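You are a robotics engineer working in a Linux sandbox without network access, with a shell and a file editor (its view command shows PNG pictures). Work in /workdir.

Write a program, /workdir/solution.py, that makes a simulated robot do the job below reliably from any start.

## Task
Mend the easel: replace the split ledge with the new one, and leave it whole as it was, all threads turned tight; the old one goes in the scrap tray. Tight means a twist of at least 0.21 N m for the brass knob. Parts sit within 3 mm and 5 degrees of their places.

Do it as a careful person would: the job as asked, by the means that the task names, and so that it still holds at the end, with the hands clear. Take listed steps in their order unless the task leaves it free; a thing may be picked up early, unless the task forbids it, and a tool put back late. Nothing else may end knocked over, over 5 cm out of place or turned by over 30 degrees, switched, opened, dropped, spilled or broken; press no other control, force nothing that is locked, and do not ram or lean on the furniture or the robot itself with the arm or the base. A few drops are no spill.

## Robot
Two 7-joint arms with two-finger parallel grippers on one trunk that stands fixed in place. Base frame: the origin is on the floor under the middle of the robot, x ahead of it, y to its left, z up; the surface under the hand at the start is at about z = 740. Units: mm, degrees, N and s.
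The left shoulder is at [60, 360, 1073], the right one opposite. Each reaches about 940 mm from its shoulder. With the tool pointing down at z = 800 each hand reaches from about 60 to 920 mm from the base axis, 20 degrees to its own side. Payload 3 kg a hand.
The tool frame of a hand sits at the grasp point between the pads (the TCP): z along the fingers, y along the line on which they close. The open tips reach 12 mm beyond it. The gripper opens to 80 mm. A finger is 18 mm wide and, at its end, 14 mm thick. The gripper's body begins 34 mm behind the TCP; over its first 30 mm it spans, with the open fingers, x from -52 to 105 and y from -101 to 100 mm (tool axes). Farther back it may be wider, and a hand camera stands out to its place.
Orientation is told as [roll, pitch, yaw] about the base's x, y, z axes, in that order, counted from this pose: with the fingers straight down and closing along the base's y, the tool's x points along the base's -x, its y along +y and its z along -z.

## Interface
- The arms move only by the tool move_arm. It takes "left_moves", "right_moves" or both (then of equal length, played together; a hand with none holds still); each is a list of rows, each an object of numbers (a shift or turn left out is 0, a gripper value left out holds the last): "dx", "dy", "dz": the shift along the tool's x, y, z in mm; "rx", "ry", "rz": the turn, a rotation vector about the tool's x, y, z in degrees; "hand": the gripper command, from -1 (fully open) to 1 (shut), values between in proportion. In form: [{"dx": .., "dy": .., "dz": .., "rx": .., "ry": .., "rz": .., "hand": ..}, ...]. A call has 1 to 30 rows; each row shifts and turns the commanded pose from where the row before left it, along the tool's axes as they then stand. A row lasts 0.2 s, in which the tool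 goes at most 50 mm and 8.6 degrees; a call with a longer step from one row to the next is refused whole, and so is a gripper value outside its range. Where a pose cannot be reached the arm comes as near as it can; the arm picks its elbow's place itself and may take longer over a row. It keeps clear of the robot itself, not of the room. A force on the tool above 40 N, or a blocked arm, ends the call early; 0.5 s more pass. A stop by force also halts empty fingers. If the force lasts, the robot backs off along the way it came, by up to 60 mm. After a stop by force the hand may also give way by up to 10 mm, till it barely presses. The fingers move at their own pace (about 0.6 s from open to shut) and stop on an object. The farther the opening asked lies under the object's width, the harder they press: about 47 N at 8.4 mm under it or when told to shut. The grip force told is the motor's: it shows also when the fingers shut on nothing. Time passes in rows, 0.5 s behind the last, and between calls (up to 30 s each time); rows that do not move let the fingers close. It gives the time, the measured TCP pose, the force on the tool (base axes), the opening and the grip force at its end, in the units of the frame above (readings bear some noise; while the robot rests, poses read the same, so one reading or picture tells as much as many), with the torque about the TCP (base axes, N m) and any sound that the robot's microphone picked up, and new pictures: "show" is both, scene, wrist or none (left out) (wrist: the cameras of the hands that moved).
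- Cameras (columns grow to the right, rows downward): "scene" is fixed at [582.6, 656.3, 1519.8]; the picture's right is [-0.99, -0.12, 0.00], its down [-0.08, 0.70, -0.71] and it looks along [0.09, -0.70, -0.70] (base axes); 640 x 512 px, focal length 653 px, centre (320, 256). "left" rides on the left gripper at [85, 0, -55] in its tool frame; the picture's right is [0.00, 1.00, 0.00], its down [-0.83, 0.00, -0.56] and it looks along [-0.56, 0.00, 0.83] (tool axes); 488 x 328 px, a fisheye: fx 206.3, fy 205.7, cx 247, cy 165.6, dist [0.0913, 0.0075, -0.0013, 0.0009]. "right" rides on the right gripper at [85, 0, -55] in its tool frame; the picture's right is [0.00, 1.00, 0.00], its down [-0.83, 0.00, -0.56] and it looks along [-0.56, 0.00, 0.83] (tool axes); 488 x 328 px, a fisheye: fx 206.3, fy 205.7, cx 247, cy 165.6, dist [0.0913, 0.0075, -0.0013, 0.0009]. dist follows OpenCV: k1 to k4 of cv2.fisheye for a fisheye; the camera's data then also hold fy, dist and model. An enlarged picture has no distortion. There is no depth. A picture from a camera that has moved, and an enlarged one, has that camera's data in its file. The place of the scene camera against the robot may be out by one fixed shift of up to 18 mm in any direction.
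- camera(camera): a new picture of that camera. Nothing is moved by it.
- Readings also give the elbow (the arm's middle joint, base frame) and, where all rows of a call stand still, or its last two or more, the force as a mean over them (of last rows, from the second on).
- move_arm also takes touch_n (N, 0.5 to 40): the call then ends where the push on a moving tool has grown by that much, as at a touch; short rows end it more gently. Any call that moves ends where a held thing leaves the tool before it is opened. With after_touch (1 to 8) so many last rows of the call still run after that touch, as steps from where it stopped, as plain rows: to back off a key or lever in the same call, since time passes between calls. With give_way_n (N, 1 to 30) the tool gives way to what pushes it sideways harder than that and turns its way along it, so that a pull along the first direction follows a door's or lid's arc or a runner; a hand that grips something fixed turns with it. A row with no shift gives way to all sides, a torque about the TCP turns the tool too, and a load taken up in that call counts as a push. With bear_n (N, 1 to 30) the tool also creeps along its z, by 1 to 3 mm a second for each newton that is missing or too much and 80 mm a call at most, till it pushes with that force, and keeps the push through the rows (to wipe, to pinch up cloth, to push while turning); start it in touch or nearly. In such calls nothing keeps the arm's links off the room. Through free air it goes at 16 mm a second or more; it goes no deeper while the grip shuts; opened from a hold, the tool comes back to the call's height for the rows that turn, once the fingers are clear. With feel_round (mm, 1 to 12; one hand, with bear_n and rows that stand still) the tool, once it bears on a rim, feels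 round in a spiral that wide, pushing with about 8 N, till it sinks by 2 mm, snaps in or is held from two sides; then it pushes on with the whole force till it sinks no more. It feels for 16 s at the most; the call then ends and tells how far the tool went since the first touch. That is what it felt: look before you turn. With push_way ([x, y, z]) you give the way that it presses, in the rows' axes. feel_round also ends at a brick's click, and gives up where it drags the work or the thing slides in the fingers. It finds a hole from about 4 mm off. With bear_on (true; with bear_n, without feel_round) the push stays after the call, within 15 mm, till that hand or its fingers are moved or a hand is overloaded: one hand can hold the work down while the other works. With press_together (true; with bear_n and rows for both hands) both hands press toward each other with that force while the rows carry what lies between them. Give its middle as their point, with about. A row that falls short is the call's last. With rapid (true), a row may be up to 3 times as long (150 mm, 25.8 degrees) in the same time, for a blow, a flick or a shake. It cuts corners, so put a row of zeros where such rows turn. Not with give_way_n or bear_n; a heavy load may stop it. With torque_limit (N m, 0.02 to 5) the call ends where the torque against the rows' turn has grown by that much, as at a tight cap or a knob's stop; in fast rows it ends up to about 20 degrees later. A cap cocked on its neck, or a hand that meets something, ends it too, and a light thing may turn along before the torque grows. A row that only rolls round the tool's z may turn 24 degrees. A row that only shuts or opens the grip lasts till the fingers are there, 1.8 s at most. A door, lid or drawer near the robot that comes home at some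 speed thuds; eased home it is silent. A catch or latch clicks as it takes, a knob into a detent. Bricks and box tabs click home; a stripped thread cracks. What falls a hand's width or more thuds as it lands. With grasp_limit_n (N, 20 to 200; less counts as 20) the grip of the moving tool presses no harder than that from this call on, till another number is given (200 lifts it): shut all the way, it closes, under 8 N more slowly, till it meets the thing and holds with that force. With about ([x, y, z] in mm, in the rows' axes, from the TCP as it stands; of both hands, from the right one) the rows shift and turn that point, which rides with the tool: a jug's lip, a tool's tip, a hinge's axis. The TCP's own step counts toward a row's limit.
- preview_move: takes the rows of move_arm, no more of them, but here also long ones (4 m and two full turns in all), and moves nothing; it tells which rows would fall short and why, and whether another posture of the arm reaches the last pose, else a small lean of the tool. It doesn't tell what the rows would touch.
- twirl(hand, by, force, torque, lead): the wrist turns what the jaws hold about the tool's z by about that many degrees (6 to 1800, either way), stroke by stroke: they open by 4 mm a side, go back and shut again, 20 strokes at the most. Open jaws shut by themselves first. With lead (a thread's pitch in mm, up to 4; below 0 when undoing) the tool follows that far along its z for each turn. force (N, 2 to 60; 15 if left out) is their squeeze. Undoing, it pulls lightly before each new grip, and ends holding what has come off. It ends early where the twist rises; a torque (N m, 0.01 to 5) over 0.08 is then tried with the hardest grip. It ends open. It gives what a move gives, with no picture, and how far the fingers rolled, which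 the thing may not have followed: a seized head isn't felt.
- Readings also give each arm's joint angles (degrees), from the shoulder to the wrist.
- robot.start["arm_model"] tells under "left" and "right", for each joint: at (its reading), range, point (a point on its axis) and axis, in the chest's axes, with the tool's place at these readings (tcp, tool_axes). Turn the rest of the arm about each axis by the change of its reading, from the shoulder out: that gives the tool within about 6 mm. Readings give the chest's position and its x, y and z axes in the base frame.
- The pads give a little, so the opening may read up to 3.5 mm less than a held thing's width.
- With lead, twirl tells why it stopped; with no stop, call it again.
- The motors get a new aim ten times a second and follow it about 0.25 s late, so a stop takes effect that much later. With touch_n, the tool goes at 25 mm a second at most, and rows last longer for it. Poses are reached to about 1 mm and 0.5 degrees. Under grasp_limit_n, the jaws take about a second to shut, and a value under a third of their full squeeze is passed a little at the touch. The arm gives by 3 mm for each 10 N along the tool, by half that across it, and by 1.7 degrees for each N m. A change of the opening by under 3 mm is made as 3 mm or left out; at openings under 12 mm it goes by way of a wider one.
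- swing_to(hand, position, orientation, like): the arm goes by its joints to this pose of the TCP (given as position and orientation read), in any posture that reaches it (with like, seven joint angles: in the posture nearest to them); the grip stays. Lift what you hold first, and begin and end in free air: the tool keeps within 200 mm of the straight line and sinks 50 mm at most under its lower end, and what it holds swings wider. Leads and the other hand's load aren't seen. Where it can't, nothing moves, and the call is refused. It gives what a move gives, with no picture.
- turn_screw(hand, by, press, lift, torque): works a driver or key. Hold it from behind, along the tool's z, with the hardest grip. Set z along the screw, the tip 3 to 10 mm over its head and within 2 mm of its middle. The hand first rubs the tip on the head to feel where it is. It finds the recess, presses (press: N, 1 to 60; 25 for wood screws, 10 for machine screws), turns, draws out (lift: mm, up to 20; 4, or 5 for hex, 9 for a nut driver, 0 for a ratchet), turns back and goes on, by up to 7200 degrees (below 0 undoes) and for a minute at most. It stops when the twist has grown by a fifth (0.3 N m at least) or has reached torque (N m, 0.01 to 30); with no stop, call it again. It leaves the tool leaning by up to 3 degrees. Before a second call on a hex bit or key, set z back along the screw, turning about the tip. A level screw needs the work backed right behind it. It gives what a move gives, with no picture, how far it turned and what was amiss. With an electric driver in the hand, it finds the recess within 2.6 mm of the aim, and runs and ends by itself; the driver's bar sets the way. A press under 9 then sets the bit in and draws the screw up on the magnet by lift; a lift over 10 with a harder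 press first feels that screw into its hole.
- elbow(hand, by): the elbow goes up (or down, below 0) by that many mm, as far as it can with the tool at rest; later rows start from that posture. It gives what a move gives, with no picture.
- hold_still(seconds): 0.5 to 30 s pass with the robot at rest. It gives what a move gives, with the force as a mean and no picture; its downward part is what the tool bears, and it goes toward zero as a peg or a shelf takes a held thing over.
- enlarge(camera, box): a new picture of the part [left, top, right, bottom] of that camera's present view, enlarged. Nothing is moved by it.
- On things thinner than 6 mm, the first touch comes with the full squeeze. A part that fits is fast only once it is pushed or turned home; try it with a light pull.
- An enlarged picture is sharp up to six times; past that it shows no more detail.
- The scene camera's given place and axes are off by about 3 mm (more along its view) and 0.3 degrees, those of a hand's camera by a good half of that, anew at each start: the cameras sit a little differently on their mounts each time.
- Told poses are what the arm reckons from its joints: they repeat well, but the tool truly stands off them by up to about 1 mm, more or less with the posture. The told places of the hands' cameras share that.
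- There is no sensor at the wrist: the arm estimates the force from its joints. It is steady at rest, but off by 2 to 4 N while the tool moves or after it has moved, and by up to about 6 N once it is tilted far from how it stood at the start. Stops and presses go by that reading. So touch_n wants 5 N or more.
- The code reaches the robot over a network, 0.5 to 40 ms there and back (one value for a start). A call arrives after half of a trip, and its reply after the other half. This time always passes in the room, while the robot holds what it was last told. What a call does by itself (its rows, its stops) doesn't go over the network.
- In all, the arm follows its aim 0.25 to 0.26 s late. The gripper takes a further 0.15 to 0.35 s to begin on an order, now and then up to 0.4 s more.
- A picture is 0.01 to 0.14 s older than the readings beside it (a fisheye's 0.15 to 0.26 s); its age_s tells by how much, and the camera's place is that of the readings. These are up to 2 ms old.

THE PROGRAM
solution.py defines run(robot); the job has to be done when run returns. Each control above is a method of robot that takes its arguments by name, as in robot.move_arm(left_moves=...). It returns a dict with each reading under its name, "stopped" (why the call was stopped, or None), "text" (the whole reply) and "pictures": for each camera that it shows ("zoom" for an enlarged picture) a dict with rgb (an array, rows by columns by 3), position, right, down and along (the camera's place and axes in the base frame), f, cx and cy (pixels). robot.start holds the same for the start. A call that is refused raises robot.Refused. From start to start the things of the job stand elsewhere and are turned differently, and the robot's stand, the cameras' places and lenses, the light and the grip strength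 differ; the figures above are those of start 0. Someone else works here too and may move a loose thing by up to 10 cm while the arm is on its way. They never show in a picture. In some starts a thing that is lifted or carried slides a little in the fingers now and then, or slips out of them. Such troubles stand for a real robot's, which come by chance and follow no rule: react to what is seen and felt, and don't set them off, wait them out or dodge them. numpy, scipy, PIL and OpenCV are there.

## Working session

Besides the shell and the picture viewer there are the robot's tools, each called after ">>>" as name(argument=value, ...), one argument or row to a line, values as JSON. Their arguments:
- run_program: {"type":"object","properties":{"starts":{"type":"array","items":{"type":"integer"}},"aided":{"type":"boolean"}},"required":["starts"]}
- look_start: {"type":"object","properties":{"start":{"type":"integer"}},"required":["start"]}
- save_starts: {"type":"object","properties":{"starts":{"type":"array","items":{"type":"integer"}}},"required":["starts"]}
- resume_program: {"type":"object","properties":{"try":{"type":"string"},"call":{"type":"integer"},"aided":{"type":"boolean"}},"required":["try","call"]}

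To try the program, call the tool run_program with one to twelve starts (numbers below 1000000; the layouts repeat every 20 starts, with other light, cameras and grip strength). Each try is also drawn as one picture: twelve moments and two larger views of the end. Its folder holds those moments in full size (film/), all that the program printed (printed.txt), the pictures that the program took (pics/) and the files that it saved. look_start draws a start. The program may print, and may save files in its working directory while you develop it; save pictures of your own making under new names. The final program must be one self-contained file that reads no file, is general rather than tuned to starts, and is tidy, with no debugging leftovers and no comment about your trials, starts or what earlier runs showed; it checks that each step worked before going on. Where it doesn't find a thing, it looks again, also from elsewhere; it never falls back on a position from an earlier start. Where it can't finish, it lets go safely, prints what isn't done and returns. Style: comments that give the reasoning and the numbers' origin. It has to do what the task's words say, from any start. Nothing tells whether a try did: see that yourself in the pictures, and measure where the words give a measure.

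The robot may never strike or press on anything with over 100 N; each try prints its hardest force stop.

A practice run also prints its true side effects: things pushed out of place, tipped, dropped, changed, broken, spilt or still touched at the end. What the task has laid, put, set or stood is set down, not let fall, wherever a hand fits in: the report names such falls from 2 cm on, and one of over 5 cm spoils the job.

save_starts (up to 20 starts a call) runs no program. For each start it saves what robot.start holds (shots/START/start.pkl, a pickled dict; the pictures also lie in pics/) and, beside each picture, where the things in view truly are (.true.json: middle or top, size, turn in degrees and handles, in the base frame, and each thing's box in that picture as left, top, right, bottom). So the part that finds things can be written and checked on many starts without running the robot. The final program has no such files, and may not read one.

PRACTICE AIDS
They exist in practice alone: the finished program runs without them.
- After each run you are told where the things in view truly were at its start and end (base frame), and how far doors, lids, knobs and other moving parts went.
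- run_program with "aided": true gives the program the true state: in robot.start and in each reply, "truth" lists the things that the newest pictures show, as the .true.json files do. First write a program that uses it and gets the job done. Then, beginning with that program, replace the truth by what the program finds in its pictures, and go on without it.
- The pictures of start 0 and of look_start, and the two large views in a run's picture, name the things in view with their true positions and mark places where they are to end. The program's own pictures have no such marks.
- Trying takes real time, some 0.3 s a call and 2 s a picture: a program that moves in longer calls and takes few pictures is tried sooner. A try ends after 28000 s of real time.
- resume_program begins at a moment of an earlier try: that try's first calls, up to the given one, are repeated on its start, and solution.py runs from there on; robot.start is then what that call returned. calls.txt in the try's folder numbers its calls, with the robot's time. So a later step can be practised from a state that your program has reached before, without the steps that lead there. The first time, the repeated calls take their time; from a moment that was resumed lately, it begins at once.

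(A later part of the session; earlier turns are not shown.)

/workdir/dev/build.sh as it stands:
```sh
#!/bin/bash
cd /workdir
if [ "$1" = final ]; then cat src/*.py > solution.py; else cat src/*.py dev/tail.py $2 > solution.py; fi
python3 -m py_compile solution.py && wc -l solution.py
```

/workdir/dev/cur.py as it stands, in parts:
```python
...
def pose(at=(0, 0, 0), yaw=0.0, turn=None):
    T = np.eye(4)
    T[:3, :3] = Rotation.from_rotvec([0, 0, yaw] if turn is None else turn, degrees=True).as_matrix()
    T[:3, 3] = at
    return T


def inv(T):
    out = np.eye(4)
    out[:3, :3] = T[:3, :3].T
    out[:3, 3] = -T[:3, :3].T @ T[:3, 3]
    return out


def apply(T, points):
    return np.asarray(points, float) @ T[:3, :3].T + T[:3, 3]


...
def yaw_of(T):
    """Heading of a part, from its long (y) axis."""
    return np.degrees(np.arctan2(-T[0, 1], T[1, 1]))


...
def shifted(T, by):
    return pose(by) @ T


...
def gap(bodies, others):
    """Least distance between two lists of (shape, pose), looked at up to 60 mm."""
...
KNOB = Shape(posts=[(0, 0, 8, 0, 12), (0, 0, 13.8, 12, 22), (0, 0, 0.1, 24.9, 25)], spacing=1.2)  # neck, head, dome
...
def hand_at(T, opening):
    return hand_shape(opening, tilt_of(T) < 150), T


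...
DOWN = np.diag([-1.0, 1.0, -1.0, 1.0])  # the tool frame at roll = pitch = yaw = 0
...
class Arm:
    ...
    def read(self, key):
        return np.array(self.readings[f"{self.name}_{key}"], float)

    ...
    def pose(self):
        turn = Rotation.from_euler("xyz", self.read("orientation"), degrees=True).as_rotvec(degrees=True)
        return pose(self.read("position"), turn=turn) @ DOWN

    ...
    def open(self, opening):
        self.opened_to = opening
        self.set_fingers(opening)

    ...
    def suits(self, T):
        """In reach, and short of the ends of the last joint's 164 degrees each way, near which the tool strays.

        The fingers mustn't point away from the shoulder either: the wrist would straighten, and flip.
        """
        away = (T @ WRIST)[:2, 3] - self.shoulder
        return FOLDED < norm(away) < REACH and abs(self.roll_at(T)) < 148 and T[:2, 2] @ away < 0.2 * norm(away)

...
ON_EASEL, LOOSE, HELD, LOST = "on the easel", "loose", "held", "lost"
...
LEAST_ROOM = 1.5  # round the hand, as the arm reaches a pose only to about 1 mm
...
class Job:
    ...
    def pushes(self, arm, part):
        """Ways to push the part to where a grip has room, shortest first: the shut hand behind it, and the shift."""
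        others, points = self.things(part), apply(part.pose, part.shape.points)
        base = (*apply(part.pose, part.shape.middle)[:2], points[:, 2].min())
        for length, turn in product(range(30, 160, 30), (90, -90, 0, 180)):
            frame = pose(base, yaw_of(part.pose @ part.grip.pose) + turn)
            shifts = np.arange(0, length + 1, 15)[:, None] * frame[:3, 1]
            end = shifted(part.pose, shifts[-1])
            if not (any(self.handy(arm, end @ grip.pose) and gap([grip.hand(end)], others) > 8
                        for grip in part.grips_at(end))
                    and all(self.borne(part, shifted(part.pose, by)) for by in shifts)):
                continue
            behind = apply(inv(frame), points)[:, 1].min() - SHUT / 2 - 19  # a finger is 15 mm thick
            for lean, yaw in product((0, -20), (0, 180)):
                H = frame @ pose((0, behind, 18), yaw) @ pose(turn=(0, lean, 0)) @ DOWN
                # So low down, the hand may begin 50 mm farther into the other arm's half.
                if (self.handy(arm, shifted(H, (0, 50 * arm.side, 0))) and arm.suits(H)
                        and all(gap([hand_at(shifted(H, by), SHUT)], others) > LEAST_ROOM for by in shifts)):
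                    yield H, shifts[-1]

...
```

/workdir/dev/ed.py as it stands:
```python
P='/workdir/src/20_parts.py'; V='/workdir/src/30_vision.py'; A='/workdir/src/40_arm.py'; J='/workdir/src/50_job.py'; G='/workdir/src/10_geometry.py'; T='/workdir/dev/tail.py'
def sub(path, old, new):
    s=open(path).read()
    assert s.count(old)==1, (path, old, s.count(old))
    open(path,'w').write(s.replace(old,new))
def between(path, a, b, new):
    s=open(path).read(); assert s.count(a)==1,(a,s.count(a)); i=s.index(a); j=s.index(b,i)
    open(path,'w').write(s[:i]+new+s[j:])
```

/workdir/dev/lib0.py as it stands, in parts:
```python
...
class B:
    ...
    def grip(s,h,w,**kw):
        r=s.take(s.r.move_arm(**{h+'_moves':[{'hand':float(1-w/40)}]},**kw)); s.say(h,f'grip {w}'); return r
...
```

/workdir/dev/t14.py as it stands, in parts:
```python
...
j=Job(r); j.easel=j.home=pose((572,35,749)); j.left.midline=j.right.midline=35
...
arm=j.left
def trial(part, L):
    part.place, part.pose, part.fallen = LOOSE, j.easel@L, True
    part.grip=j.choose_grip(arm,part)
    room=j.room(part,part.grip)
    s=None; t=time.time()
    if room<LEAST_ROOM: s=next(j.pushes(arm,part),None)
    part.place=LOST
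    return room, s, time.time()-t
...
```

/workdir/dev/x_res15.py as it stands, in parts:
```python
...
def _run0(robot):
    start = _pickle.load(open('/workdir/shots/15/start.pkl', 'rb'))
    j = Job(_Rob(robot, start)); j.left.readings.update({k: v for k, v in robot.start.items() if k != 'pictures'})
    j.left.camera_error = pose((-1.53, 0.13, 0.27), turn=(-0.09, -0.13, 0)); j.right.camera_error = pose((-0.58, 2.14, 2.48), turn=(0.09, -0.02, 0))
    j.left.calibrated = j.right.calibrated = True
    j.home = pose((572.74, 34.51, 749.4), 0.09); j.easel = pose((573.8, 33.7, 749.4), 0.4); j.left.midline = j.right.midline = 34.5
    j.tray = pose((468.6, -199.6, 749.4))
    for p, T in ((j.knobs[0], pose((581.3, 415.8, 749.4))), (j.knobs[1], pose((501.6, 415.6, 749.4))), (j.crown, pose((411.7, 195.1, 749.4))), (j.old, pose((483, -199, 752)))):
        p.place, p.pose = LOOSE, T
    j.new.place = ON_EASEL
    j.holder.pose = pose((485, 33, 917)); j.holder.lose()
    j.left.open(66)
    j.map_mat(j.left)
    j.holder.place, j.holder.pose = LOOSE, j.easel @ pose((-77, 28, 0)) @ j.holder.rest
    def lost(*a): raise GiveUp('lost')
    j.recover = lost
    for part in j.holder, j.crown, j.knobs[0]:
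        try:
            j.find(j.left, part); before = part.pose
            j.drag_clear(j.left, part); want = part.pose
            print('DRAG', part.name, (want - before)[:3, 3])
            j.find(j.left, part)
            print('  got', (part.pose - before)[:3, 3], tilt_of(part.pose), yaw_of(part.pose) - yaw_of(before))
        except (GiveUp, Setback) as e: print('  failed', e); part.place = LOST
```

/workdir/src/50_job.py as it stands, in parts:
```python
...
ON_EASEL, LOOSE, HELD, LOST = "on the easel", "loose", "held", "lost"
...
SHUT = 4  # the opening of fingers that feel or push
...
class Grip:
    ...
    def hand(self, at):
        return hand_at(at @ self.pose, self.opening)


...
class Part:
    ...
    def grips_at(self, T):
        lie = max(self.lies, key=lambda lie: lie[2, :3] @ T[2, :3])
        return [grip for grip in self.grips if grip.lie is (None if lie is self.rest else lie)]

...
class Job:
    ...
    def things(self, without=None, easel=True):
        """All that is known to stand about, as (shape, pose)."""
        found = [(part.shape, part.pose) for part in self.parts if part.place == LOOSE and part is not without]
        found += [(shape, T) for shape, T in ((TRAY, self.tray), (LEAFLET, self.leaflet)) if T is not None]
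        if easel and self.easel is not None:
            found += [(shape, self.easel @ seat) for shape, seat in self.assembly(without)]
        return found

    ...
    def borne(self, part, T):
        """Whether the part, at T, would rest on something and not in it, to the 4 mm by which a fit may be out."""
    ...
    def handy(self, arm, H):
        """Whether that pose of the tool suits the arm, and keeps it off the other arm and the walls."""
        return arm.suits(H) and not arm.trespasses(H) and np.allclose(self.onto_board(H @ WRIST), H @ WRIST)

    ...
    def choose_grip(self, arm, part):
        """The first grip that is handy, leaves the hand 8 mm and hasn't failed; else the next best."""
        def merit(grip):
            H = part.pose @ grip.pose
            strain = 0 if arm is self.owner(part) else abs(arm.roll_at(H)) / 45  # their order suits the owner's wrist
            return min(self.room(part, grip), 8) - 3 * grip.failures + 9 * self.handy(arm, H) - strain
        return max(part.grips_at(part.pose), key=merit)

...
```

```bash
cd /workdir/dev; python3 - <<'EOF'
src=open('t14.py').read().split('rng=np.random')[0]
exec(src)
names={id(v):k for k,v in globals().items() if isinstance(v,Shape)}
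for part,L in ((j.crown,pose((-89,5,0),8)),(j.crown,pose((-101,-2,0),-17)),(j.crown,pose((-103,29,0),17)),(j.knobs[0],pose((-81,21,0),82)),(j.knobs[0],pose((13,103,0),-112))):
    part.place, part.pose, part.fallen = LOOSE, j.easel@L, True
    part.grip=j.choose_grip(arm,part)
    others, points = j.things(part), apply(part.pose, part.shape.points)
    base = (*apply(part.pose, part.shape.middle)[:2], points[:, 2].min())
    print(part.name,L[:2,3])
    for length, turn in product((60,120,), (90,-90,0,180)):
        frame = pose(base, yaw_of(part.pose @ part.grip.pose) + turn)
        shifts = np.arange(0, length + 1, 15)[:, None] * frame[:3, 1]
        end = shifted(part.pose, shifts[-1])
        a=any(j.handy(arm, end @ grip.pose) and gap([grip.hand(end)], others) > 8 for grip in part.grips_at(end))
        b=all(j.borne(part, shifted(part.pose, by)) for by in shifts)
        if not (a and b): continue
        behind = apply(inv(frame), points)[:, 1].min() - SHUT / 2 - 19
        for lean, yaw in product((0, -20), (0, 180)):
            H = frame @ pose((0, behind, 18), yaw) @ pose(turn=(0, lean, 0)) @ DOWN
            if not arm.suits(H): continue
            g=[min(gap([hand_at(shifted(H, by), SHUT)], [o]) for by in shifts) for o in others]
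            print('  ',length,frame[:2,1].round(1),lean,yaw,(inv(j.easel)@H)[:2,3].round(),{names[id(o[0])]:round(x,1) for o,x in zip(others,g) if x<3})
    part.place=LOST
EOF
```

```text
crown bar [-89.   5.]
   60 [-1.  -0.1] 0 180 [-56.  10.] {'FOOT': np.float64(0.0), 'RODS': np.float64(0.0), 'LEDGE': np.float64(0.0), 'CANVAS': np.float64(0.0)}
   120 [-0.1  1. ] 0 0 [-76. -87.] {'TRAY': np.float64(1.7), 'CANVAS': np.float64(0.0)}
   120 [-0.1  1. ] 0 180 [-76. -87.] {'TRAY': np.float64(1.7), 'RODS': np.float64(0.0), 'LEDGE': np.float64(0.0), 'CANVAS': np.float64(0.0)}
   120 [-0.1  1. ] -20 0 [-76. -87.] {'TRAY': np.float64(1.1)}
   120 [-0.1  1. ] -20 180 [-76. -87.] {'FOOT': np.float64(0.0), 'RODS': np.float64(0.0), 'LEDGE': np.float64(0.0), 'CANVAS': np.float64(0.0)}
   120 [-1.  -0.1] 0 180 [-56.  10.] {'FOOT': np.float64(0.0), 'RODS': np.float64(0.0), 'LEDGE': np.float64(0.0), 'CANVAS': np.float64(0.0)}
crown bar [-101.   -2.]
   60 [-1.   0.3] 0 180 [-69. -12.] {'FOOT': np.float64(0.0), 'RODS': np.float64(0.0), 'LEDGE': np.float64(0.0), 'CANVAS': np.float64(0.0)}
   60 [-1.   0.3] -20 180 [-69. -12.] {'FOOT': np.float64(0.0), 'RODS': np.float64(2.2), 'LEDGE': np.float64(0.0), 'CANVAS': np.float64(0.0)}
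   120 [0.3 1. ] 0 0 [-128.  -91.] {'TRAY': np.float64(0.0)}
   120 [0.3 1. ] 0 180 [-128.  -91.] {'TRAY': np.float64(0.0), 'RODS': np.float64(1.1), 'LEDGE': np.float64(0.0), 'CANVAS': np.float64(0.0)}
   120 [0.3 1. ] -20 180 [-128.  -91.] {'TRAY': np.float64(0.0), 'FOOT': np.float64(0.0), 'RODS': np.float64(0.0), 'LEDGE': np.float64(0.0), 'CANVAS': np.float64(0.0)}
   120 [-1.   0.3] 0 180 [-69. -12.] {'FOOT': np.float64(0.0), 'RODS': np.float64(0.0), 'LEDGE': np.float64(0.0), 'CANVAS': np.float64(0.0)}
   120 [-1.   0.3] -20 180 [-69. -12.] {'FOOT': np.float64(0.0), 'RODS': np.float64(2.2), 'LEDGE': np.float64(0.0), 'CANVAS': np.float64(0.0)}
crown bar [-103.   29.]
   60 [-0.3  1. ] 0 0 [-76. -60.] {'FOOT': np.float64(2.5), 'CANVAS': np.float64(0.0)}
   60 [-0.3  1. ] 0 180 [-76. -60.] {'FOOT': np.float64(2.5), 'RODS': np.float64(0.0), 'LEDGE': np.float64(0.0), 'CANVAS': np.float64(0.0)}
   60 [-0.3  1. ] -20 0 [-76. -60.] {'FOOT': np.float64(0.2)}
   60 [-0.3  1. ] -20 180 [-76. -60.] {'FOOT': np.float64(0.0), 'RODS': np.float64(0.0), 'LEDGE': np.float64(0.0), 'CANVAS': np.float64(0.0)}
   60 [-1.  -0.3] 0 180 [-71.  39.] {'FOOT': np.float64(0.0), 'RODS': np.float64(0.0), 'LEDGE': np.float64(0.0), 'CANVAS': np.float64(0.0)}
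   120 [-0.3  1. ] 0 0 [-76. -60.] {'FOOT': np.float64(2.5), 'CANVAS': np.float64(0.0)}
   120 [-0.3  1. ] 0 180 [-76. -60.] {'FOOT': np.float64(2.5), 'RODS': np.float64(0.0), 'LEDGE': np.float64(0.0), 'CANVAS': np.float64(0.0)}
   120 [-0.3  1. ] -20 0 [-76. -60.] {'FOOT': np.float64(0.2)}
   120 [-0.3  1. ] -20 180 [-76. -60.] {'FOOT': np.float64(0.0), 'RODS': np.float64(0.0), 'LEDGE': np.float64(0.0), 'CANVAS': np.float64(0.0)}
   120 [-1.  -0.3] 0 180 [-71.  39.] {'FOOT': np.float64(0.0), 'RODS': np.float64(0.0), 'LEDGE': np.float64(0.0), 'CANVAS': np.float64(0.0)}
left knob [-81.  21.]
   60 [-1.   0.1] 0 180 [-47.  16.] {'FOOT': np.float64(0.0), 'LEDGE': np.float64(0.0), 'CANVAS': np.float64(0.0)}
   60 [-1.   0.1] -20 180 [-47.  16.] {'FOOT': np.float64(0.0), 'RODS': np.float64(0.0), 'LEDGE': np.float64(0.0), 'CANVAS': np.float64(0.0)}
   120 [-1.   0.1] 0 180 [-47.  16.] {'FOOT': np.float64(0.0), 'LEDGE': np.float64(0.0), 'CANVAS': np.float64(0.0)}
   120 [-1.   0.1] -20 180 [-47.  16.] {'FOOT': np.float64(0.0), 'RODS': np.float64(0.0), 'LEDGE': np.float64(0.0), 'CANVAS': np.float64(0.0)}
   120 [0.1 1. ] 0 0 [-86. -13.] {'CANVAS': np.float64(0.0)}
   120 [0.1 1. ] 0 180 [-86. -13.] {'RODS': np.float64(0.0), 'LEDGE': np.float64(0.0), 'CANVAS': np.float64(0.0)}
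   120 [0.1 1. ] -20 180 [-86. -13.] {'FOOT': np.float64(0.0), 'RODS': np.float64(0.0), 'LEDGE': np.float64(0.0), 'CANVAS': np.float64(0.0)}
left knob [ 13. 103.]
   60 [ 0.9 -0.4] 0 0 [-19. 116.] {'FOOT': np.float64(0.0), 'RODS': np.float64(0.0), 'LEDGE': np.float64(2.6), 'CANVAS': np.float64(0.0)}
   60 [ 0.9 -0.4] 0 180 [-19. 116.] {'FOOT': np.float64(0.0), 'RODS': np.float64(0.0), 'LEDGE': np.float64(0.0), 'CANVAS': np.float64(0.0)}
   60 [ 0.9 -0.4] -20 0 [-19. 116.] {'FOOT': np.float64(0.0)}
   60 [ 0.9 -0.4] -20 180 [-19. 116.] {'FOOT': np.float64(0.0), 'RODS': np.float64(0.0), 'LEDGE': np.float64(0.0), 'CANVAS': np.float64(0.0)}
   60 [0.4 0.9] 0 0 [-0. 71.] {'FOOT': np.float64(0.0), 'RODS': np.float64(0.0), 'LEDGE': np.float64(0.0), 'CANVAS': np.float64(0.0)}
   60 [0.4 0.9] 0 180 [-0. 71.] {'FOOT': np.float64(0.0), 'RODS': np.float64(0.0), 'LEDGE': np.float64(0.0), 'CANVAS': np.float64(0.0)}
   60 [0.4 0.9] -20 180 [-0. 71.] {'FOOT': np.float64(0.0), 'RODS': np.float64(0.0), 'LEDGE': np.float64(0.0), 'CANVAS': np.float64(0.0)}
   120 [ 0.9 -0.4] 0 0 [-19. 116.] {'FOOT': np.float64(0.0), 'RODS': np.float64(0.0), 'LEDGE': np.float64(2.4), 'CANVAS': np.float64(0.0)}
   120 [ 0.9 -0.4] 0 180 [-19. 116.] {'FOOT': np.float64(0.0), 'RODS': np.float64(0.0), 'LEDGE': np.float64(0.0), 'CANVAS': np.float64(0.0)}
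   120 [ 0.9 -0.4] -20 0 [-19. 116.] {'FOOT': np.float64(0.0)}
   120 [ 0.9 -0.4] -20 180 [-19. 116.] {'FOOT': np.float64(0.0), 'RODS': np.float64(0.0), 'LEDGE': np.float64(0.0), 'CANVAS': np.float64(0.0)}
   120 [-0.9  0.4] 0 0 [45. 90.] {'FOOT': np.float64(0.0), 'RODS': np.float64(0.0), 'LEDGE': np.float64(0.0), 'CANVAS': np.float64(0.0)}
   120 [-0.9  0.4] 0 180 [45. 90.] {'FOOT': np.float64(0.0), 'RODS': np.float64(0.0), 'LEDGE': np.float64(2.4), 'CANVAS': np.float64(0.0)}
   120 [-0.9  0.4] -20 0 [45. 90.] {'FOOT': np.float64(0.0), 'RODS': np.float64(0.0), 'LEDGE': np.float64(0.0), 'CANVAS': np.float64(0.0)}
   120 [-0.9  0.4] -20 180 [45. 90.] {'FOOT': np.float64(0.0)}
   120 [0.4 0.9] 0 0 [-0. 71.] {'FOOT': np.float64(0.0), 'RODS': np.float64(0.0), 'LEDGE': np.float64(0.0), 'CANVAS': np.float64(0.0)}
   120 [0.4 0.9] 0 180 [-0. 71.] {'FOOT': np.float64(0.0), 'RODS': np.float64(0.0), 'LEDGE': np.float64(0.0), 'CANVAS': np.float64(0.0)}
   120 [0.4 0.9] -20 180 [-0. 71.] {'FOOT': np.float64(0.0), 'RODS': np.float64(0.0), 'LEDGE': np.float64(0.0), 'CANVAS': np.float64(0.0)}
```

```bash
cd /workdir/dev; cat > e33.py <<'EOF'
from ed import *
sub(J, '''        for length, turn in product(range(30, 160, 30), (90, -90, 0, 180)):
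            frame = pose(base, yaw_of(part.pose @ part.grip.pose) + turn)
''', '''        for length, turn in product(range(30, 160, 30), (0, 180, 90, -90)):
            frame = pose(base, yaw_of(self.easel if part.shape is KNOB else part.pose) + turn)
''')
sub(J, 'product((0, -20), (0, 180)):', 'product((0, -10, -20), (0, 180)):')
EOF
python3 e33.py; cd ..; cat src/*.py > dev/cur.py; cd dev; python3 t14.py | grep -v none; cd ..; sed -i 's/drag_clear/push_clear/' dev/x_res15.py; dev/build.sh dev dev/x_res15.py
```

```text
canvas holder 80 no room 57 shovable 41 0.5
crown bar 80 no room 62 shovable 26 0.6
left knob 80 no room 36 shovable 32 0.5
0.0 [[ -1.    0.    0.  -86.3]
 [  0.    1.    0.  -64. ]
 [  0.    0.   -1.   18. ]
 [  0.    0.    0.    1. ]] [ 0. 60.  0.] 0.09344863891601562
1891 solution.py
```

>>> resume_program(
  try="042_start15",
  call=414,
)

```text
start 15: the program ran to its end; ended at 805 s after 47 calls; force stops 0; side effects: none; picture: runs/046_start15/film.png
truly, at the start (base frame, mm): new ledge middle [588.0, 208.0, 760.0], turned -39.0 degrees; little canvas middle [553.0, 35.0, 844.0], turned -90.0 degrees; canvas holder middle [561.0, 35.0, 892.0], turned -90.0 degrees; crown bar middle [572.0, 35.0, 927.0], turned -90.0 degrees; brass knob middle [572.0, 90.0, 945.0], turned -90.0 degrees; brass knob middle [572.0, -20.0, 945.0], turned -90.0 degrees; split ledge middle [561.0, 35.0, 796.0], turned -90.0 degrees; easel scrap top [467.0, -200.0, 753.0], turned -90.0 degrees
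truly, at the end (base frame, mm): new ledge middle [562.0, 34.0, 796.0], turned -89.0 degrees; little canvas middle [554.0, 35.0, 844.0], turned -89.0 degrees; canvas holder middle [484.0, 121.0, 756.0], turned -89.0 degrees; crown bar middle [412.0, 223.0, 755.0], turned -90.0 degrees; brass knob middle [580.0, 445.0, 761.0], turned 172.0 degrees; split ledge middle [473.0, -200.0, 764.0], turned -90.0 degrees; easel scrap top [467.0, -200.0, 753.0], turned -90.0 degrees; scrap tray middle [467.0, -200.0, 763.0], turned -90.0 degrees; easel foot middle [567.0, 34.0, 845.0], turned -89.0 degrees; repair job board middle [527.0, 35.0, 744.0], turned -90.0 degrees
DRAG canvas holder [-1.19 60.64  0.12]
  got [-1.82 59.86 -2.48] 9.023795796984412 0.18153044908910732
DRAG crown bar [ 0.1  30.2   0.17]
  got [ 0.26 29.1   0.28] 0.35734598726380623 0.22125427536250625
DRAG left knob [-0.55 30.76 -0.39]
  got [-1.74 29.76 -0.68] 1.2074182697257333e-06 5.954193282260451e-05
real 76 cpu 5 calls 47 offs None
```

```bash
cd /workdir/dev; cat > e34.py <<'EOF'
from ed import *
between(J, '            behind = apply(inv(frame), points)[:, 1].min()', '    def push_clear', '''            behind = apply(inv(frame), points)[:, 1].min() - 4
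            for lean, yaw in product((0, -10, -20), (0, 180, 90, -90)):
                fingers = 9 if yaw % 180 else SHUT / 2 + 15  # half their width, or half their shut thickness
                H = frame @ pose((0, behind - fingers, 18), yaw) @ pose(turn=(0, lean, 0)) @ DOWN
                # So low down, the hand may begin 50 mm farther into the other arm's half.
                if (arm.suits(H) and self.handy(arm, shifted(H, (0, 50 * arm.side, 0)))
                        and gap([hand_at(H, SHUT)], [(part.shape, part.pose)]) > LEAST_ROOM
                        and all(gap([hand_at(shifted(H, by), SHUT)], others) > LEAST_ROOM for by in shifts)):
                    yield H, shifts[-1]

''')
EOF
python3 e34.py; cd ..; cat src/*.py > dev/cur.py; cd dev; cat > t15.py <<'EOF'
exec(open('t14.py').read().split('rng=np.random')[0])
rng=np.random.default_rng(1)
for part in (j.holder,j.crown,j.new):
    j.holder.place = ON_EASEL if part is j.crown else LOST
    if part is j.new: j.canvas.place=LOST
    n=no=ok=0; tmax=0
    part.fallen=True
    while n<60:
        lies=[l for l in part.lies if abs(l[2,1])<0.5]
        lie=lies[rng.integers(len(lies))] if rng.random()<0.3 else part.rest
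        L=pose((rng.normal(-95,18),rng.uniform(-20,90),0),rng.normal(0,12))@lie
        g=gap([(part.shape,j.easel@L)],j.things(part))
        if not 0.3<g: continue
        n+=1
        room,s,t=trial(part,L); tmax=max(t,tmax)
        if room<LEAST_ROOM:
            no+=1; ok+= s is not None
            if s is None:
                part.place=LOOSE
                print('   none',part.name,apply(L,part.shape.middle).round(),round(yaw_of(L)),L[2,:3].round(1),'best room',round(max(j.room(part,g) for g in part.grips_at(part.pose)),1))
                part.place=LOST
    print(part.name,n,'no room',no,'shovable',ok,round(tmax,1))
EOF
python3 t15.py
```

```text
   none canvas holder [-107.   -5.    7.] -13 [-0.2  0.   1. ] best room 0.0
   none canvas holder [-97.  43.  12.] -5 [-0.4  0.   0.9] best room 0.0
   none canvas holder [-111.   -4.    7.] -8 [-0.2  0.   1. ] best room 0.0
   none canvas holder [-96. -18.  24.] -9 [-1.  0.  0.] best room 7.3
   none canvas holder [-111.  -13.   11.] -21 [-0.  0. -1.] best room 0.0
   none canvas holder [-91.  -2.   7.] 3 [-0.2  0.   1. ] best room 0.0
   none canvas holder [-110.    3.   12.] -1 [-0.4  0.   0.9] best room 0.0
canvas holder 60 no room 52 shovable 45 0.7
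   none crown bar [-84.  49.   6.] 6 [0. 0. 1.] best room 0.0
   none crown bar [-96.  22.   6.] 14 [0. 0. 1.] best room 0.0
   none crown bar [-85.  13.   6.] 8 [0. 0. 1.] best room 0.0
   none crown bar [-105.   24.   12.] 24 [ 1.  0. -0.] best room 29.8
   none crown bar [-98.  12.  12.] 22 [-1.  0.  0.] best room 20.3
   none crown bar [-71.  86.  12.] 1 [ 1.  0. -0.] best room 34.1
   none crown bar [-75.  54.  12.] 2 [ 1.  0. -0.] best room 5.3
   none crown bar [-91.  -6.   6.] 3 [0. 0. 1.] best room 0.0
   none crown bar [-95.   3.   6.] 2 [0. 0. 1.] best room 0.0
   none crown bar [-82.  47.  12.] 5 [-1.  0.  0.] best room 0.0
crown bar 60 no room 41 shovable 31 0.9
   none new ledge [-92.  80.  24.] -5 [ 1.  0. -0.] best room 38.2
   none new ledge [-78.  83.  24.] 4 [-1.  0.  0.] best room 45.8
new ledge 60 no room 5 shovable 3 0.6
```

```bash
cd /workdir/dev; cat > e35.py <<'EOF'
from ed import *
sub(J, 'for lean, yaw in product((0, -10, -20), (0, 180, 90, -90)):', 'for aside, lean, yaw in product((0, 5, -5), (0, -10, -20), (0, 180, 90, -90)):')
sub(J, 'pose((0, behind - fingers, 18), yaw)', 'pose((aside, behind - fingers, 18), yaw)')
EOF
python3 e35.py; cd ..; cat src/*.py > dev/cur.py; cd dev; python3 t15.py; sed -n '/def pushes/,/def fetch/p' ../src/50_job.py
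```

```text
   none canvas holder [-107.   -5.    7.] -13 [-0.2  0.   1. ] best room 0.0
   none canvas holder [-111.   -4.    7.] -8 [-0.2  0.   1. ] best room 0.0
   none canvas holder [-96. -18.  24.] -9 [-1.  0.  0.] best room 7.3
   none canvas holder [-111.  -13.   11.] -21 [-0.  0. -1.] best room 0.0
   none canvas holder [-91.  -2.   7.] 3 [-0.2  0.   1. ] best room 0.0
   none canvas holder [-110.    3.   12.] -1 [-0.4  0.   0.9] best room 0.0
canvas holder 60 no room 52 shovable 46 1.5
   none crown bar [-105.   24.   12.] 24 [ 1.  0. -0.] best room 29.8
   none crown bar [-98.  12.  12.] 22 [-1.  0.  0.] best room 20.3
   none crown bar [-91.  -6.   6.] 3 [0. 0. 1.] best room 0.0
   none crown bar [-95.   3.   6.] 2 [0. 0. 1.] best room 0.0
crown bar 60 no room 41 shovable 37 1.8
   none new ledge [-78.  83.  24.] 4 [-1.  0.  0.] best room 45.8
new ledge 60 no room 5 shovable 4 1.1
    def pushes(self, arm, part):
        """Ways to push the part to where a grip has room, shortest first: the shut hand behind it, and the shift."""
        others, points = self.things(part), apply(part.pose, part.shape.points)
        base = (*apply(part.pose, part.shape.middle)[:2], points[:, 2].min())
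        for length, turn in product(range(30, 160, 30), (0, 180, 90, -90)):
            frame = pose(base, yaw_of(self.easel if part.shape is KNOB else part.pose) + turn)
            shifts = np.arange(0, length + 1, 15)[:, None] * frame[:3, 1]
            end = shifted(part.pose, shifts[-1])
            if not (any(self.handy(arm, end @ grip.pose) and gap([grip.hand(end)], others) > 8
                        for grip in part.grips_at(end))
                    and all(self.borne(part, shifted(part.pose, by)) for by in shifts)):
                continue
            behind = apply(inv(frame), points)[:, 1].min() - 4
            for aside, lean, yaw in product((0, 5, -5), (0, -10, -20), (0, 180, 90, -90)):
                fingers = 9 if yaw % 180 else SHUT / 2 + 15  # half their width, or half their shut thickness
                H = frame @ pose((aside, behind - fingers, 18), yaw) @ pose(turn=(0, lean, 0)) @ DOWN
                # So low down, the hand may begin 50 mm farther into the other arm's half.
                if (arm.suits(H) and self.handy(arm, shifted(H, (0, 50 * arm.side, 0)))
                        and gap([hand_at(H, SHUT)], [(part.shape, part.pose)]) > LEAST_ROOM
                        and all(gap([hand_at(shifted(H, by), SHUT)], others) > LEAST_ROOM for by in shifts)):
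                    yield H, shifts[-1]

    def push_clear(self, arm, part):
        """Pushes a part that lies too close to the easel or the tray along the board, if there is a way."""
        start, by = next(self.pushes(arm, part), (None, None))
        if start is None:
            return
        arm.open(SHUT)
        self.go(arm, start)
        if arm.feel_to(shifted(start, (0, 0, 8)), pace=5) < 4 and arm.feel_to(start) < 2.5:
            arm.feel_to(shifted(start, by * (1 + 4 / norm(by))), pace=5)
            arm.move(shifted(arm.pose, -4 * by / norm(by)))
            part.pose, part.fallen = shifted(part.pose, (arm.pose - start)[:3, 3]), True  # it may have toppled
            part.forget_failures()
        self.withdraw(arm)
        arm.open(80)

    def make_room(self, arm, part):
        """Moves away a loose part that is in the way of the grip; failing that, the part itself."""
        for other in self.parts:
            if (other.place == LOOSE and other not in (part, self.old)
                    and gap([part.grip.hand(part.pose)], [(other.shape, other.pose)]) < 8
                    and self.room(other, self.choose_grip(arm, other)) > LEAST_ROOM):
                self.pick(arm, other)
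                self.park(arm)
                part.forget_failures()
                return
        top = apply(part.pose, part.shape.points)[:, 2].max() - self.floor
        if part.place == LOOSE and top < 45:  # it passes under the gripper's body, and can't fall far
            self.push_clear(arm, part)

    def fetch(self, arm, part):
```

```bash
cd /workdir; awk 'length>120' src/*.py; dev/build.sh dev
```

```text
1863 solution.py
```

>>> run_program(
  starts=[14,15,44,45,51,57,62,66],
)

```text
start 14: the program ran to its end; ended at 1750 s after 659 calls; force stops 0; side effects: none; picture: runs/047_start14/film.png
truly, at the start (base frame, mm): new ledge middle [646.0, 102.0, 759.0], turned 74.0 degrees; little canvas middle [502.0, 35.0, 844.0], turned -90.0 degrees; canvas holder middle [511.0, 35.0, 892.0], turned -90.0 degrees; crown bar middle [522.0, 35.0, 927.0], turned -90.0 degrees; brass knob middle [522.0, 90.0, 945.0], turned -90.0 degrees; brass knob middle [522.0, -20.0, 945.0], turned -90.0 degrees; split ledge middle [511.0, 35.0, 796.0], turned -90.0 degrees; easel scrap top [417.0, -200.0, 753.0], turned -90.0 degrees; leaflet middle [840.0, -46.0, 873.0], turned -97.0 degrees
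truly, at the end (base frame, mm): new ledge middle [423.0, 266.0, 829.0], turned -81.0 degrees; little canvas middle [362.0, 34.0, 794.0], turned -90.0 degrees; canvas holder middle [371.0, 364.0, 756.0], turned -90.0 degrees; crown bar middle [362.0, 196.0, 755.0], turned -91.0 degrees; brass knob middle [533.0, 416.0, 761.0], turned 170.0 degrees; brass knob middle [451.0, 415.0, 761.0], turned 174.0 degrees; split ledge middle [424.0, -202.0, 764.0], turned -90.0 degrees; easel scrap top [417.0, -200.0, 753.0], turned -90.0 degrees; easel foot middle [518.0, 35.0, 845.0], turned -90.0 degrees; scrap tray middle [417.0, -200.0, 763.0], turned -90.0 degrees; repair job board middle [477.0, 35.0, 744.0], turned -90.0 degrees; leaflet middle [840.0, -46.0, 873.0], turned -97.0 degrees
rec new ledge 1 0.7 loo [124, 66, 10] [0.2, 0.1, 1.0] #35
Trying again: the crown bar slipped out of the fingers.
rec crown bar 0 0 on  [0, 0, 204] [-0.0, 0.0, 1.0] #248
Trying again: the new ledge slipped out of the fingers.
rec new ledge 1 0.7 loo [-55, 35, 42] [1.0, -0.0, 0.0] #373
rec new ledge 1 0.86 loo [-102, 240, 80] [0.0, -1.0, -0.0] #418
Trying again: the new ledge slipped out of the fingers.
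rec new ledge 34 0.0 los [-102, 219, 148] [0.0, -1.0, 0.0] #659
Stopped, as the new ledge wasn't found lying so that it can be taken. Not done: put on the new ledge; put on the canvas; put on the canvas holder; put on the crown bar; screw the left knob tight; screw the right knob tight; take the hand clear.
real 2502 cpu 759 calls 659 offs [0.2, inf]

start 15: the program ran to its end; ended at 1302 s after 809 calls; force stops 0; side effects: none; picture: runs/047_start15/film.png
truly, at the start (base frame, mm): new ledge middle [588.0, 208.0, 760.0], turned -39.0 degrees; little canvas middle [553.0, 35.0, 844.0], turned -90.0 degrees; canvas holder middle [561.0, 35.0, 892.0], turned -90.0 degrees; crown bar middle [572.0, 35.0, 927.0], turned -90.0 degrees; brass knob middle [572.0, 90.0, 945.0], turned -90.0 degrees; brass knob middle [572.0, -20.0, 945.0], turned -90.0 degrees; split ledge middle [561.0, 35.0, 796.0], turned -90.0 degrees; easel scrap top [467.0, -200.0, 753.0], turned -90.0 degrees
truly, at the end (base frame, mm): new ledge middle [561.0, 38.0, 796.0], turned -95.0 degrees; little canvas middle [554.0, 38.0, 844.0], turned -95.0 degrees; canvas holder middle [561.0, 39.0, 892.0], turned -95.0 degrees; crown bar middle [572.0, 37.0, 927.0], turned -95.0 degrees; brass knob middle [576.0, 92.0, 945.0], turned 131.0 degrees; brass knob middle [567.0, -17.0, 945.0], turned -43.0 degrees; split ledge middle [473.0, -203.0, 764.0], turned -90.0 degrees; easel scrap top [467.0, -201.0, 753.0], turned -90.0 degrees; scrap tray middle [467.0, -201.0, 763.0], turned -90.0 degrees; yellow shirt middle [824.0, 559.0, 776.0], its own corners (two of the hem, then the upper outer ends) [[719.0, 544.0, 746.0], [808.0, 519.0, 746.0], [893.0, 498.0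, 752.0], [753.0, 615.0, 745.0]], the middle of its top edge [925.0, 609.0, 752.0], 21% lying open; shirt tray middle [822.0, 555.0, 785.0], turned -90.0 degrees; easel foot middle [567.0, 38.0, 845.0], turned -95.0 degrees; repair job board middle [527.0, 34.0, 744.0], turned -90.0 degrees; leaflet middle [910.0, 68.0, 873.0], turned -89.0 degrees
rec new ledge 1 0.62 loo [16, 174, 12] [0.0, -0.0, 1.0] #34
twist -0.03(24) 0.16(24) 0.22(9) 0.34(8)
twist 0.22(22) 0.21(8)
The easel is mended, and the split ledge lies in the scrap tray.
real 2127 cpu 123 calls 809 offs [0.5, 0.3, 1.1, 0.4]

start 44: the program ran to its end; ended at 1432 s after 879 calls; force stops 0; side effects: none; picture: runs/047_start44/film.png
truly, at the start (base frame, mm): new ledge middle [721.0, 179.0, 760.0], turned 136.0 degrees; little canvas middle [703.0, -15.0, 844.0], turned -90.0 degrees; canvas holder middle [711.0, -15.0, 892.0], turned -90.0 degrees; crown bar middle [722.0, -15.0, 927.0], turned -90.0 degrees; brass knob middle [722.0, 40.0, 945.0], turned -90.0 degrees; brass knob middle [722.0, -70.0, 945.0], turned -90.0 degrees; split ledge middle [711.0, -15.0, 796.0], turned -90.0 degrees; easel scrap top [617.0, -250.0, 753.0], turned -90.0 degrees; scrap tray middle [617.0, -250.0, 763.0], turned -90.0 degrees
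truly, at the end (base frame, mm): new ledge middle [710.0, -16.0, 796.0], turned -94.0 degrees; little canvas middle [702.0, -14.0, 844.0], turned -94.0 degrees; canvas holder middle [709.0, -15.0, 892.0], turned -93.0 degrees; crown bar middle [720.0, -18.0, 927.0], turned -94.0 degrees; brass knob middle [724.0, 38.0, 945.0], turned -63.0 degrees; brass knob middle [717.0, -72.0, 945.0], turned 161.0 degrees; split ledge middle [620.0, -250.0, 764.0], turned -90.0 degrees; easel scrap top [617.0, -249.0, 753.0], turned -90.0 degrees; scrap tray middle [617.0, -249.0, 763.0], turned -90.0 degrees; yellow shirt middle [974.0, 509.0, 776.0], its own corners (two of the hem, then the upper outer ends) [[869.0, 494.0, 746.0], [957.0, 470.0, 746.0], [1043.0, 448.0, 752.0], [903.0, 566.0, 745.0]], the middle of its top edge [1075.0, 560.0, 752.0], 21% lying open; shirt tray middle [972.0, 505.0, 785.0], turned -90.0 degrees; easel foot middle [715.0, -17.0, 845.0], turned -94.0 degrees; leaflet middle [1043.0, 94.0, 873.0], turned -99.0 degrees; repair job board middle [677.0, -14.0, 744.0], turned -90.0 degrees
rec new ledge 1 0.74 loo [-2, 194, 11] [-0.0, 0.0, 1.0] #35
twist 0.08(24) 0.17(24) 0.32(8) 0.33(8)
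twist -0.01(24) 0.05(24) 0.34(8) 0.33(8)
The easel is mended, and the split ledge lies in the scrap tray.
real 2283 cpu 156 calls 879 offs [1.3, 0.2, 0.5, 0.6]

start 45: the program ran to its end; ended at 1264 s after 801 calls; force stops 0; side effects: none; picture: runs/047_start45/film.png
truly, at the start (base frame, mm): new ledge middle [564.0, 201.0, 760.0], turned 45.0 degrees; little canvas middle [453.0, -15.0, 844.0], turned -90.0 degrees; canvas holder middle [461.0, -15.0, 892.0], turned -90.0 degrees; crown bar middle [472.0, -15.0, 927.0], turned -90.0 degrees; brass knob middle [472.0, 40.0, 945.0], turned -90.0 degrees; brass knob middle [472.0, -70.0, 945.0], turned -90.0 degrees; split ledge middle [461.0, -15.0, 796.0], turned -90.0 degrees; easel scrap top [367.0, -250.0, 753.0], turned -90.0 degrees; leaflet middle [792.0, -89.0, 873.0], turned -101.0 degrees; easel foot middle [467.0, -15.0, 845.0], turned -90.0 degrees; scrap tray middle [367.0, -250.0, 763.0], turned -90.0 degrees
truly, at the end (base frame, mm): new ledge middle [457.0, -11.0, 796.0], turned -91.0 degrees; little canvas middle [449.0, -10.0, 844.0], turned -91.0 degrees; canvas holder middle [457.0, -11.0, 892.0], turned -92.0 degrees; crown bar middle [467.0, -13.0, 927.0], turned -92.0 degrees; brass knob middle [469.0, 43.0, 945.0], turned -41.0 degrees; brass knob middle [466.0, -67.0, 945.0], turned 156.0 degrees; split ledge middle [370.0, -249.0, 764.0], turned -90.0 degrees; easel scrap top [367.0, -249.0, 753.0], turned -90.0 degrees; scrap tray middle [367.0, -249.0, 763.0], turned -90.0 degrees; yellow shirt middle [724.0, 509.0, 776.0], its own corners (two of the hem, then the upper outer ends) [[619.0, 494.0, 746.0], [708.0, 469.0, 746.0], [793.0, 448.0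, 752.0], [653.0, 565.0, 745.0]], the middle of its top edge [825.0, 559.0, 752.0], 21% lying open; shirt tray middle [722.0, 505.0, 785.0], turned -90.0 degrees; easel foot middle [462.0, -12.0, 845.0], turned -91.0 degrees; repair job board middle [427.0, -14.0, 744.0], turned -90.0 degrees; leaflet middle [792.0, -89.0, 873.0], turned -101.0 degrees
rec new ledge 1 0.68 loo [91, 216, 11] [0.0, -0.0, 1.0] #33
twist -0.07(24) 0.11(24) 0.23(8) 0.36(8)
twist 0.22(24) 0.33(8)
The easel is mended, and the split ledge lies in the scrap tray.
real 2063 cpu 103 calls 801 offs [0.2, 1.6, 0.2, 0.8]

start 51: the program ran to its end; ended at 1382 s after 873 calls; force stops 0; side effects: none; picture: runs/047_start51/film.png
truly, at the start (base frame, mm): new ledge middle [741.0, 216.0, 760.0], turned 23.0 degrees; little canvas middle [702.0, 35.0, 844.0], turned -90.0 degrees; canvas holder middle [711.0, 35.0, 892.0], turned -90.0 degrees; crown bar middle [722.0, 35.0, 927.0], turned -90.0 degrees; brass knob middle [722.0, 90.0, 945.0], turned -90.0 degrees; brass knob middle [722.0, -20.0, 945.0], turned -90.0 degrees; split ledge middle [711.0, 35.0, 796.0], turned -90.0 degrees; easel scrap top [617.0, -200.0, 753.0], turned -90.0 degrees
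truly, at the end (base frame, mm): new ledge middle [711.0, 36.0, 796.0], turned -90.0 degrees; little canvas middle [704.0, 36.0, 844.0], turned -90.0 degrees; canvas holder middle [711.0, 36.0, 892.0], turned -90.0 degrees; crown bar middle [722.0, 36.0, 927.0], turned -91.0 degrees; brass knob middle [722.0, 92.0, 945.0], turned -60.0 degrees; brass knob middle [722.0, -18.0, 945.0], turned 137.0 degrees; split ledge middle [621.0, -200.0, 764.0], turned -90.0 degrees; easel scrap top [617.0, -201.0, 753.0], turned -90.0 degrees; scrap tray middle [617.0, -201.0, 763.0], turned -90.0 degrees; yellow shirt middle [974.0, 559.0, 776.0], its own corners (two of the hem, then the upper outer ends) [[868.0, 544.0, 746.0], [957.0, 520.0, 746.0], [1043.0, 498.0, 752.0], [903.0, 616.0, 745.0]], the middle of its top edge [1075.0, 610.0, 752.0], 21% lying open; shirt tray middle [972.0, 555.0, 785.0], turned -90.0 degrees; easel foot middle [717.0, 37.0, 845.0], turned -90.0 degrees; repair job board middle [677.0, 34.0, 744.0], turned -90.0 degrees; leaflet middle [1002.0, -6.0, 873.0], turned -77.0 degrees
rec new ledge 2 0.57 loo [19, 181, 11] [-0.0, 0.0, 1.0] #40
twist 0.04(24) 0.13(24) 0.22(9) 0.34(8)
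twist -0.04(24) 0.14(24) 0.22(8) 0.31(8)
The easel is mended, and the split ledge lies in the scrap tray.
real 2150 cpu 131 calls 873 offs [0.2, 0.3, 1.2, 0.5]

start 57: the program ran to its end; ended at 774 s after 419 calls; force stops 0; side effects: none; picture: runs/047_start57/film.png
truly, at the start (base frame, mm): new ledge middle [612.0, 240.0, 760.0], turned 62.0 degrees; little canvas middle [602.0, 35.0, 844.0], turned -90.0 degrees; canvas holder middle [611.0, 35.0, 892.0], turned -90.0 degrees; crown bar middle [622.0, 35.0, 927.0], turned -90.0 degrees; brass knob middle [622.0, 90.0, 945.0], turned -90.0 degrees; brass knob middle [622.0, -20.0, 945.0], turned -90.0 degrees; split ledge middle [611.0, 35.0, 796.0], turned -90.0 degrees; easel scrap top [517.0, -200.0, 753.0], turned -90.0 degrees; scrap tray middle [517.0, -200.0, 763.0], turned -90.0 degrees
truly, at the end (base frame, mm): new ledge middle [617.0, 31.0, 938.0], turned -98.0 degrees; little canvas middle [462.0, 36.0, 794.0], turned -90.0 degrees; canvas holder middle [472.0, 366.0, 756.0], turned -90.0 degrees; crown bar middle [463.0, 196.0, 755.0], turned -90.0 degrees; brass knob middle [633.0, 415.0, 761.0], turned 155.0 degrees; brass knob middle [554.0, 416.0, 761.0], turned 169.0 degrees; split ledge middle [523.0, -201.0, 764.0], turned -91.0 degrees; easel scrap top [517.0, -200.0, 753.0], turned -90.0 degrees; scrap tray middle [517.0, -200.0, 763.0], turned -90.0 degrees; easel foot middle [617.0, 34.0, 845.0], turned -89.0 degrees; repair job board middle [577.0, 35.0, 744.0], turned -90.0 degrees; leaflet middle [916.0, -1.0, 873.0], turned -75.0 degrees
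rec new ledge 1 0.6 loo [-11, 205, 11] [-0.0, 0.0, 1.0] #34
Trying again: the new ledge sat badly in the fingers.
Trying again: the new ledge slipped out of the fingers.
rec new ledge 0 0 on  [-11, 1, 225] [0.0, -0.0, 1.0] #419
Stopped, as the easel wasn't found. Not done: put on the new ledge; put on the canvas; put on the canvas holder; put on the crown bar; screw the left knob tight; screw the right knob tight; take the hand clear.
real 1197 cpu 152 calls 419 offs [-1.0]

start 62: the program ran to its end; ended at 1418 s after 893 calls; force stops 0; side effects: none; picture: runs/047_start62/film.png
truly, at the start (base frame, mm): new ledge middle [582.0, 265.0, 760.0], turned -30.0 degrees; little canvas middle [553.0, 35.0, 844.0], turned -90.0 degrees; canvas holder middle [561.0, 35.0, 892.0], turned -90.0 degrees; crown bar middle [572.0, 35.0, 927.0], turned -90.0 degrees; brass knob middle [572.0, 90.0, 945.0], turned -90.0 degrees; brass knob middle [572.0, -20.0, 945.0], turned -90.0 degrees; split ledge middle [561.0, 35.0, 796.0], turned -90.0 degrees; easel scrap top [467.0, -200.0, 753.0], turned -90.0 degrees
truly, at the end (base frame, mm): new ledge middle [560.0, 33.0, 796.0], turned -91.0 degrees; little canvas middle [551.0, 33.0, 844.0], turned -91.0 degrees; canvas holder middle [559.0, 34.0, 892.0], turned -91.0 degrees; crown bar middle [570.0, 33.0, 927.0], turned -91.0 degrees; brass knob middle [571.0, 88.0, 945.0], turned -57.0 degrees; brass knob middle [569.0, -22.0, 945.0], turned -36.0 degrees; split ledge middle [472.0, -202.0, 764.0], turned -90.0 degrees; easel scrap top [467.0, -202.0, 753.0], turned -90.0 degrees; scrap tray middle [467.0, -202.0, 763.0], turned -90.0 degrees; yellow shirt middle [824.0, 559.0, 776.0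], its own corners (two of the hem, then the upper outer ends) [[719.0, 544.0, 746.0], [808.0, 519.0, 746.0], [893.0, 498.0, 752.0], [753.0, 615.0, 745.0]], the middle of its top edge [925.0, 609.0, 752.0], 21% lying open; shirt tray middle [822.0, 555.0, 785.0], turned -90.0 degrees; easel foot middle [565.0, 33.0, 845.0], turned -91.0 degrees; repair job board middle [527.0, 33.0, 744.0], turned -90.0 degrees; leaflet middle [868.0, -22.0, 873.0], turned -81.0 degrees
rec new ledge 1 0.72 loo [10, 230, 11] [0.0, 0.0, 1.0] #33
twist 0.02(24) 0.13(24) 0.25(8) 0.35(8)
twist
Trying again: the right knob was no longer where it had been seen.
rec right knob 1 0.92 loo [35, 371, 13] [0.0, 0.0, 1.0] #693
twist -0.06(24) 0.15(24) 0.40(8) 0.33(8)
The easel is mended, and the split ledge lies in the scrap tray.
real 2254 cpu 119 calls 893 offs [0.2, 1.6, 0.1, 0.0]

start 66: the program ran to its end; ended at 1439 s after 940 calls; force stops 0; side effects: none; picture: runs/047_start66/film.png
truly, at the start (base frame, mm): new ledge middle [666.0, 206.0, 760.0], turned 137.0 degrees; little canvas middle [553.0, -15.0, 844.0], turned -90.0 degrees; canvas holder middle [561.0, -15.0, 892.0], turned -90.0 degrees; crown bar middle [572.0, -15.0, 927.0], turned -90.0 degrees; brass knob middle [572.0, 40.0, 945.0], turned -90.0 degrees; brass knob middle [572.0, -70.0, 945.0], turned -90.0 degrees; split ledge middle [561.0, -15.0, 796.0], turned -90.0 degrees; easel scrap top [467.0, -250.0, 753.0], turned -90.0 degrees; scrap tray middle [467.0, -250.0, 763.0], turned -90.0 degrees; easel foot middle [567.0, -15.0, 845.0], turned -90.0 degrees; repair job board middle [527.0, -15.0, 744.0], turned -90.0 degrees
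truly, at the end (base frame, mm): new ledge middle [565.0, -10.0, 796.0], turned -91.0 degrees; little canvas middle [557.0, -9.0, 844.0], turned -91.0 degrees; canvas holder middle [565.0, -10.0, 892.0], turned -91.0 degrees; crown bar middle [575.0, -11.0, 927.0], turned -92.0 degrees; brass knob middle [576.0, 44.0, 945.0], turned 134.0 degrees; brass knob middle [574.0, -66.0, 945.0], turned -36.0 degrees; split ledge middle [471.0, -249.0, 764.0], turned -89.0 degrees; easel scrap top [467.0, -249.0, 753.0], turned -90.0 degrees; scrap tray middle [467.0, -249.0, 763.0], turned -90.0 degrees; yellow shirt middle [824.0, 509.0, 776.0], its own corners (two of the hem, then the upper outer ends) [[719.0, 494.0, 746.0], [807.0, 469.0, 746.0], [893.0, 448.0, 752.0], [753.0, 565.0, 745.0]], the middle of its top edge [925.0, 560.0, 752.0], 21% lying open; shirt tray middle [822.0, 505.0, 785.0], turned -90.0 degrees; easel foot middle [570.0, -11.0, 845.0], turned -91.0 degrees; repair job board middle [527.0, -14.0, 744.0], turned -90.0 degrees; leaflet middle [899.0, -54.0, 873.0], turned -88.0 degrees
rec new ledge 1 0.65 loo [94, 221, 11] [-0.0, -0.0, 1.0] #33
twist -0.01(24) 0.16(24) 0.23(8) 0.31(8)
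twist -0.03(24) -0.02(24) -0.06(24) 0.10(24) 0.26(8) 0.41(8)
The easel is mended, and the split ledge lies in the scrap tray.
real 2192 cpu 114 calls 940 offs [0.5, 1.3, 0.0, 0.8]
```

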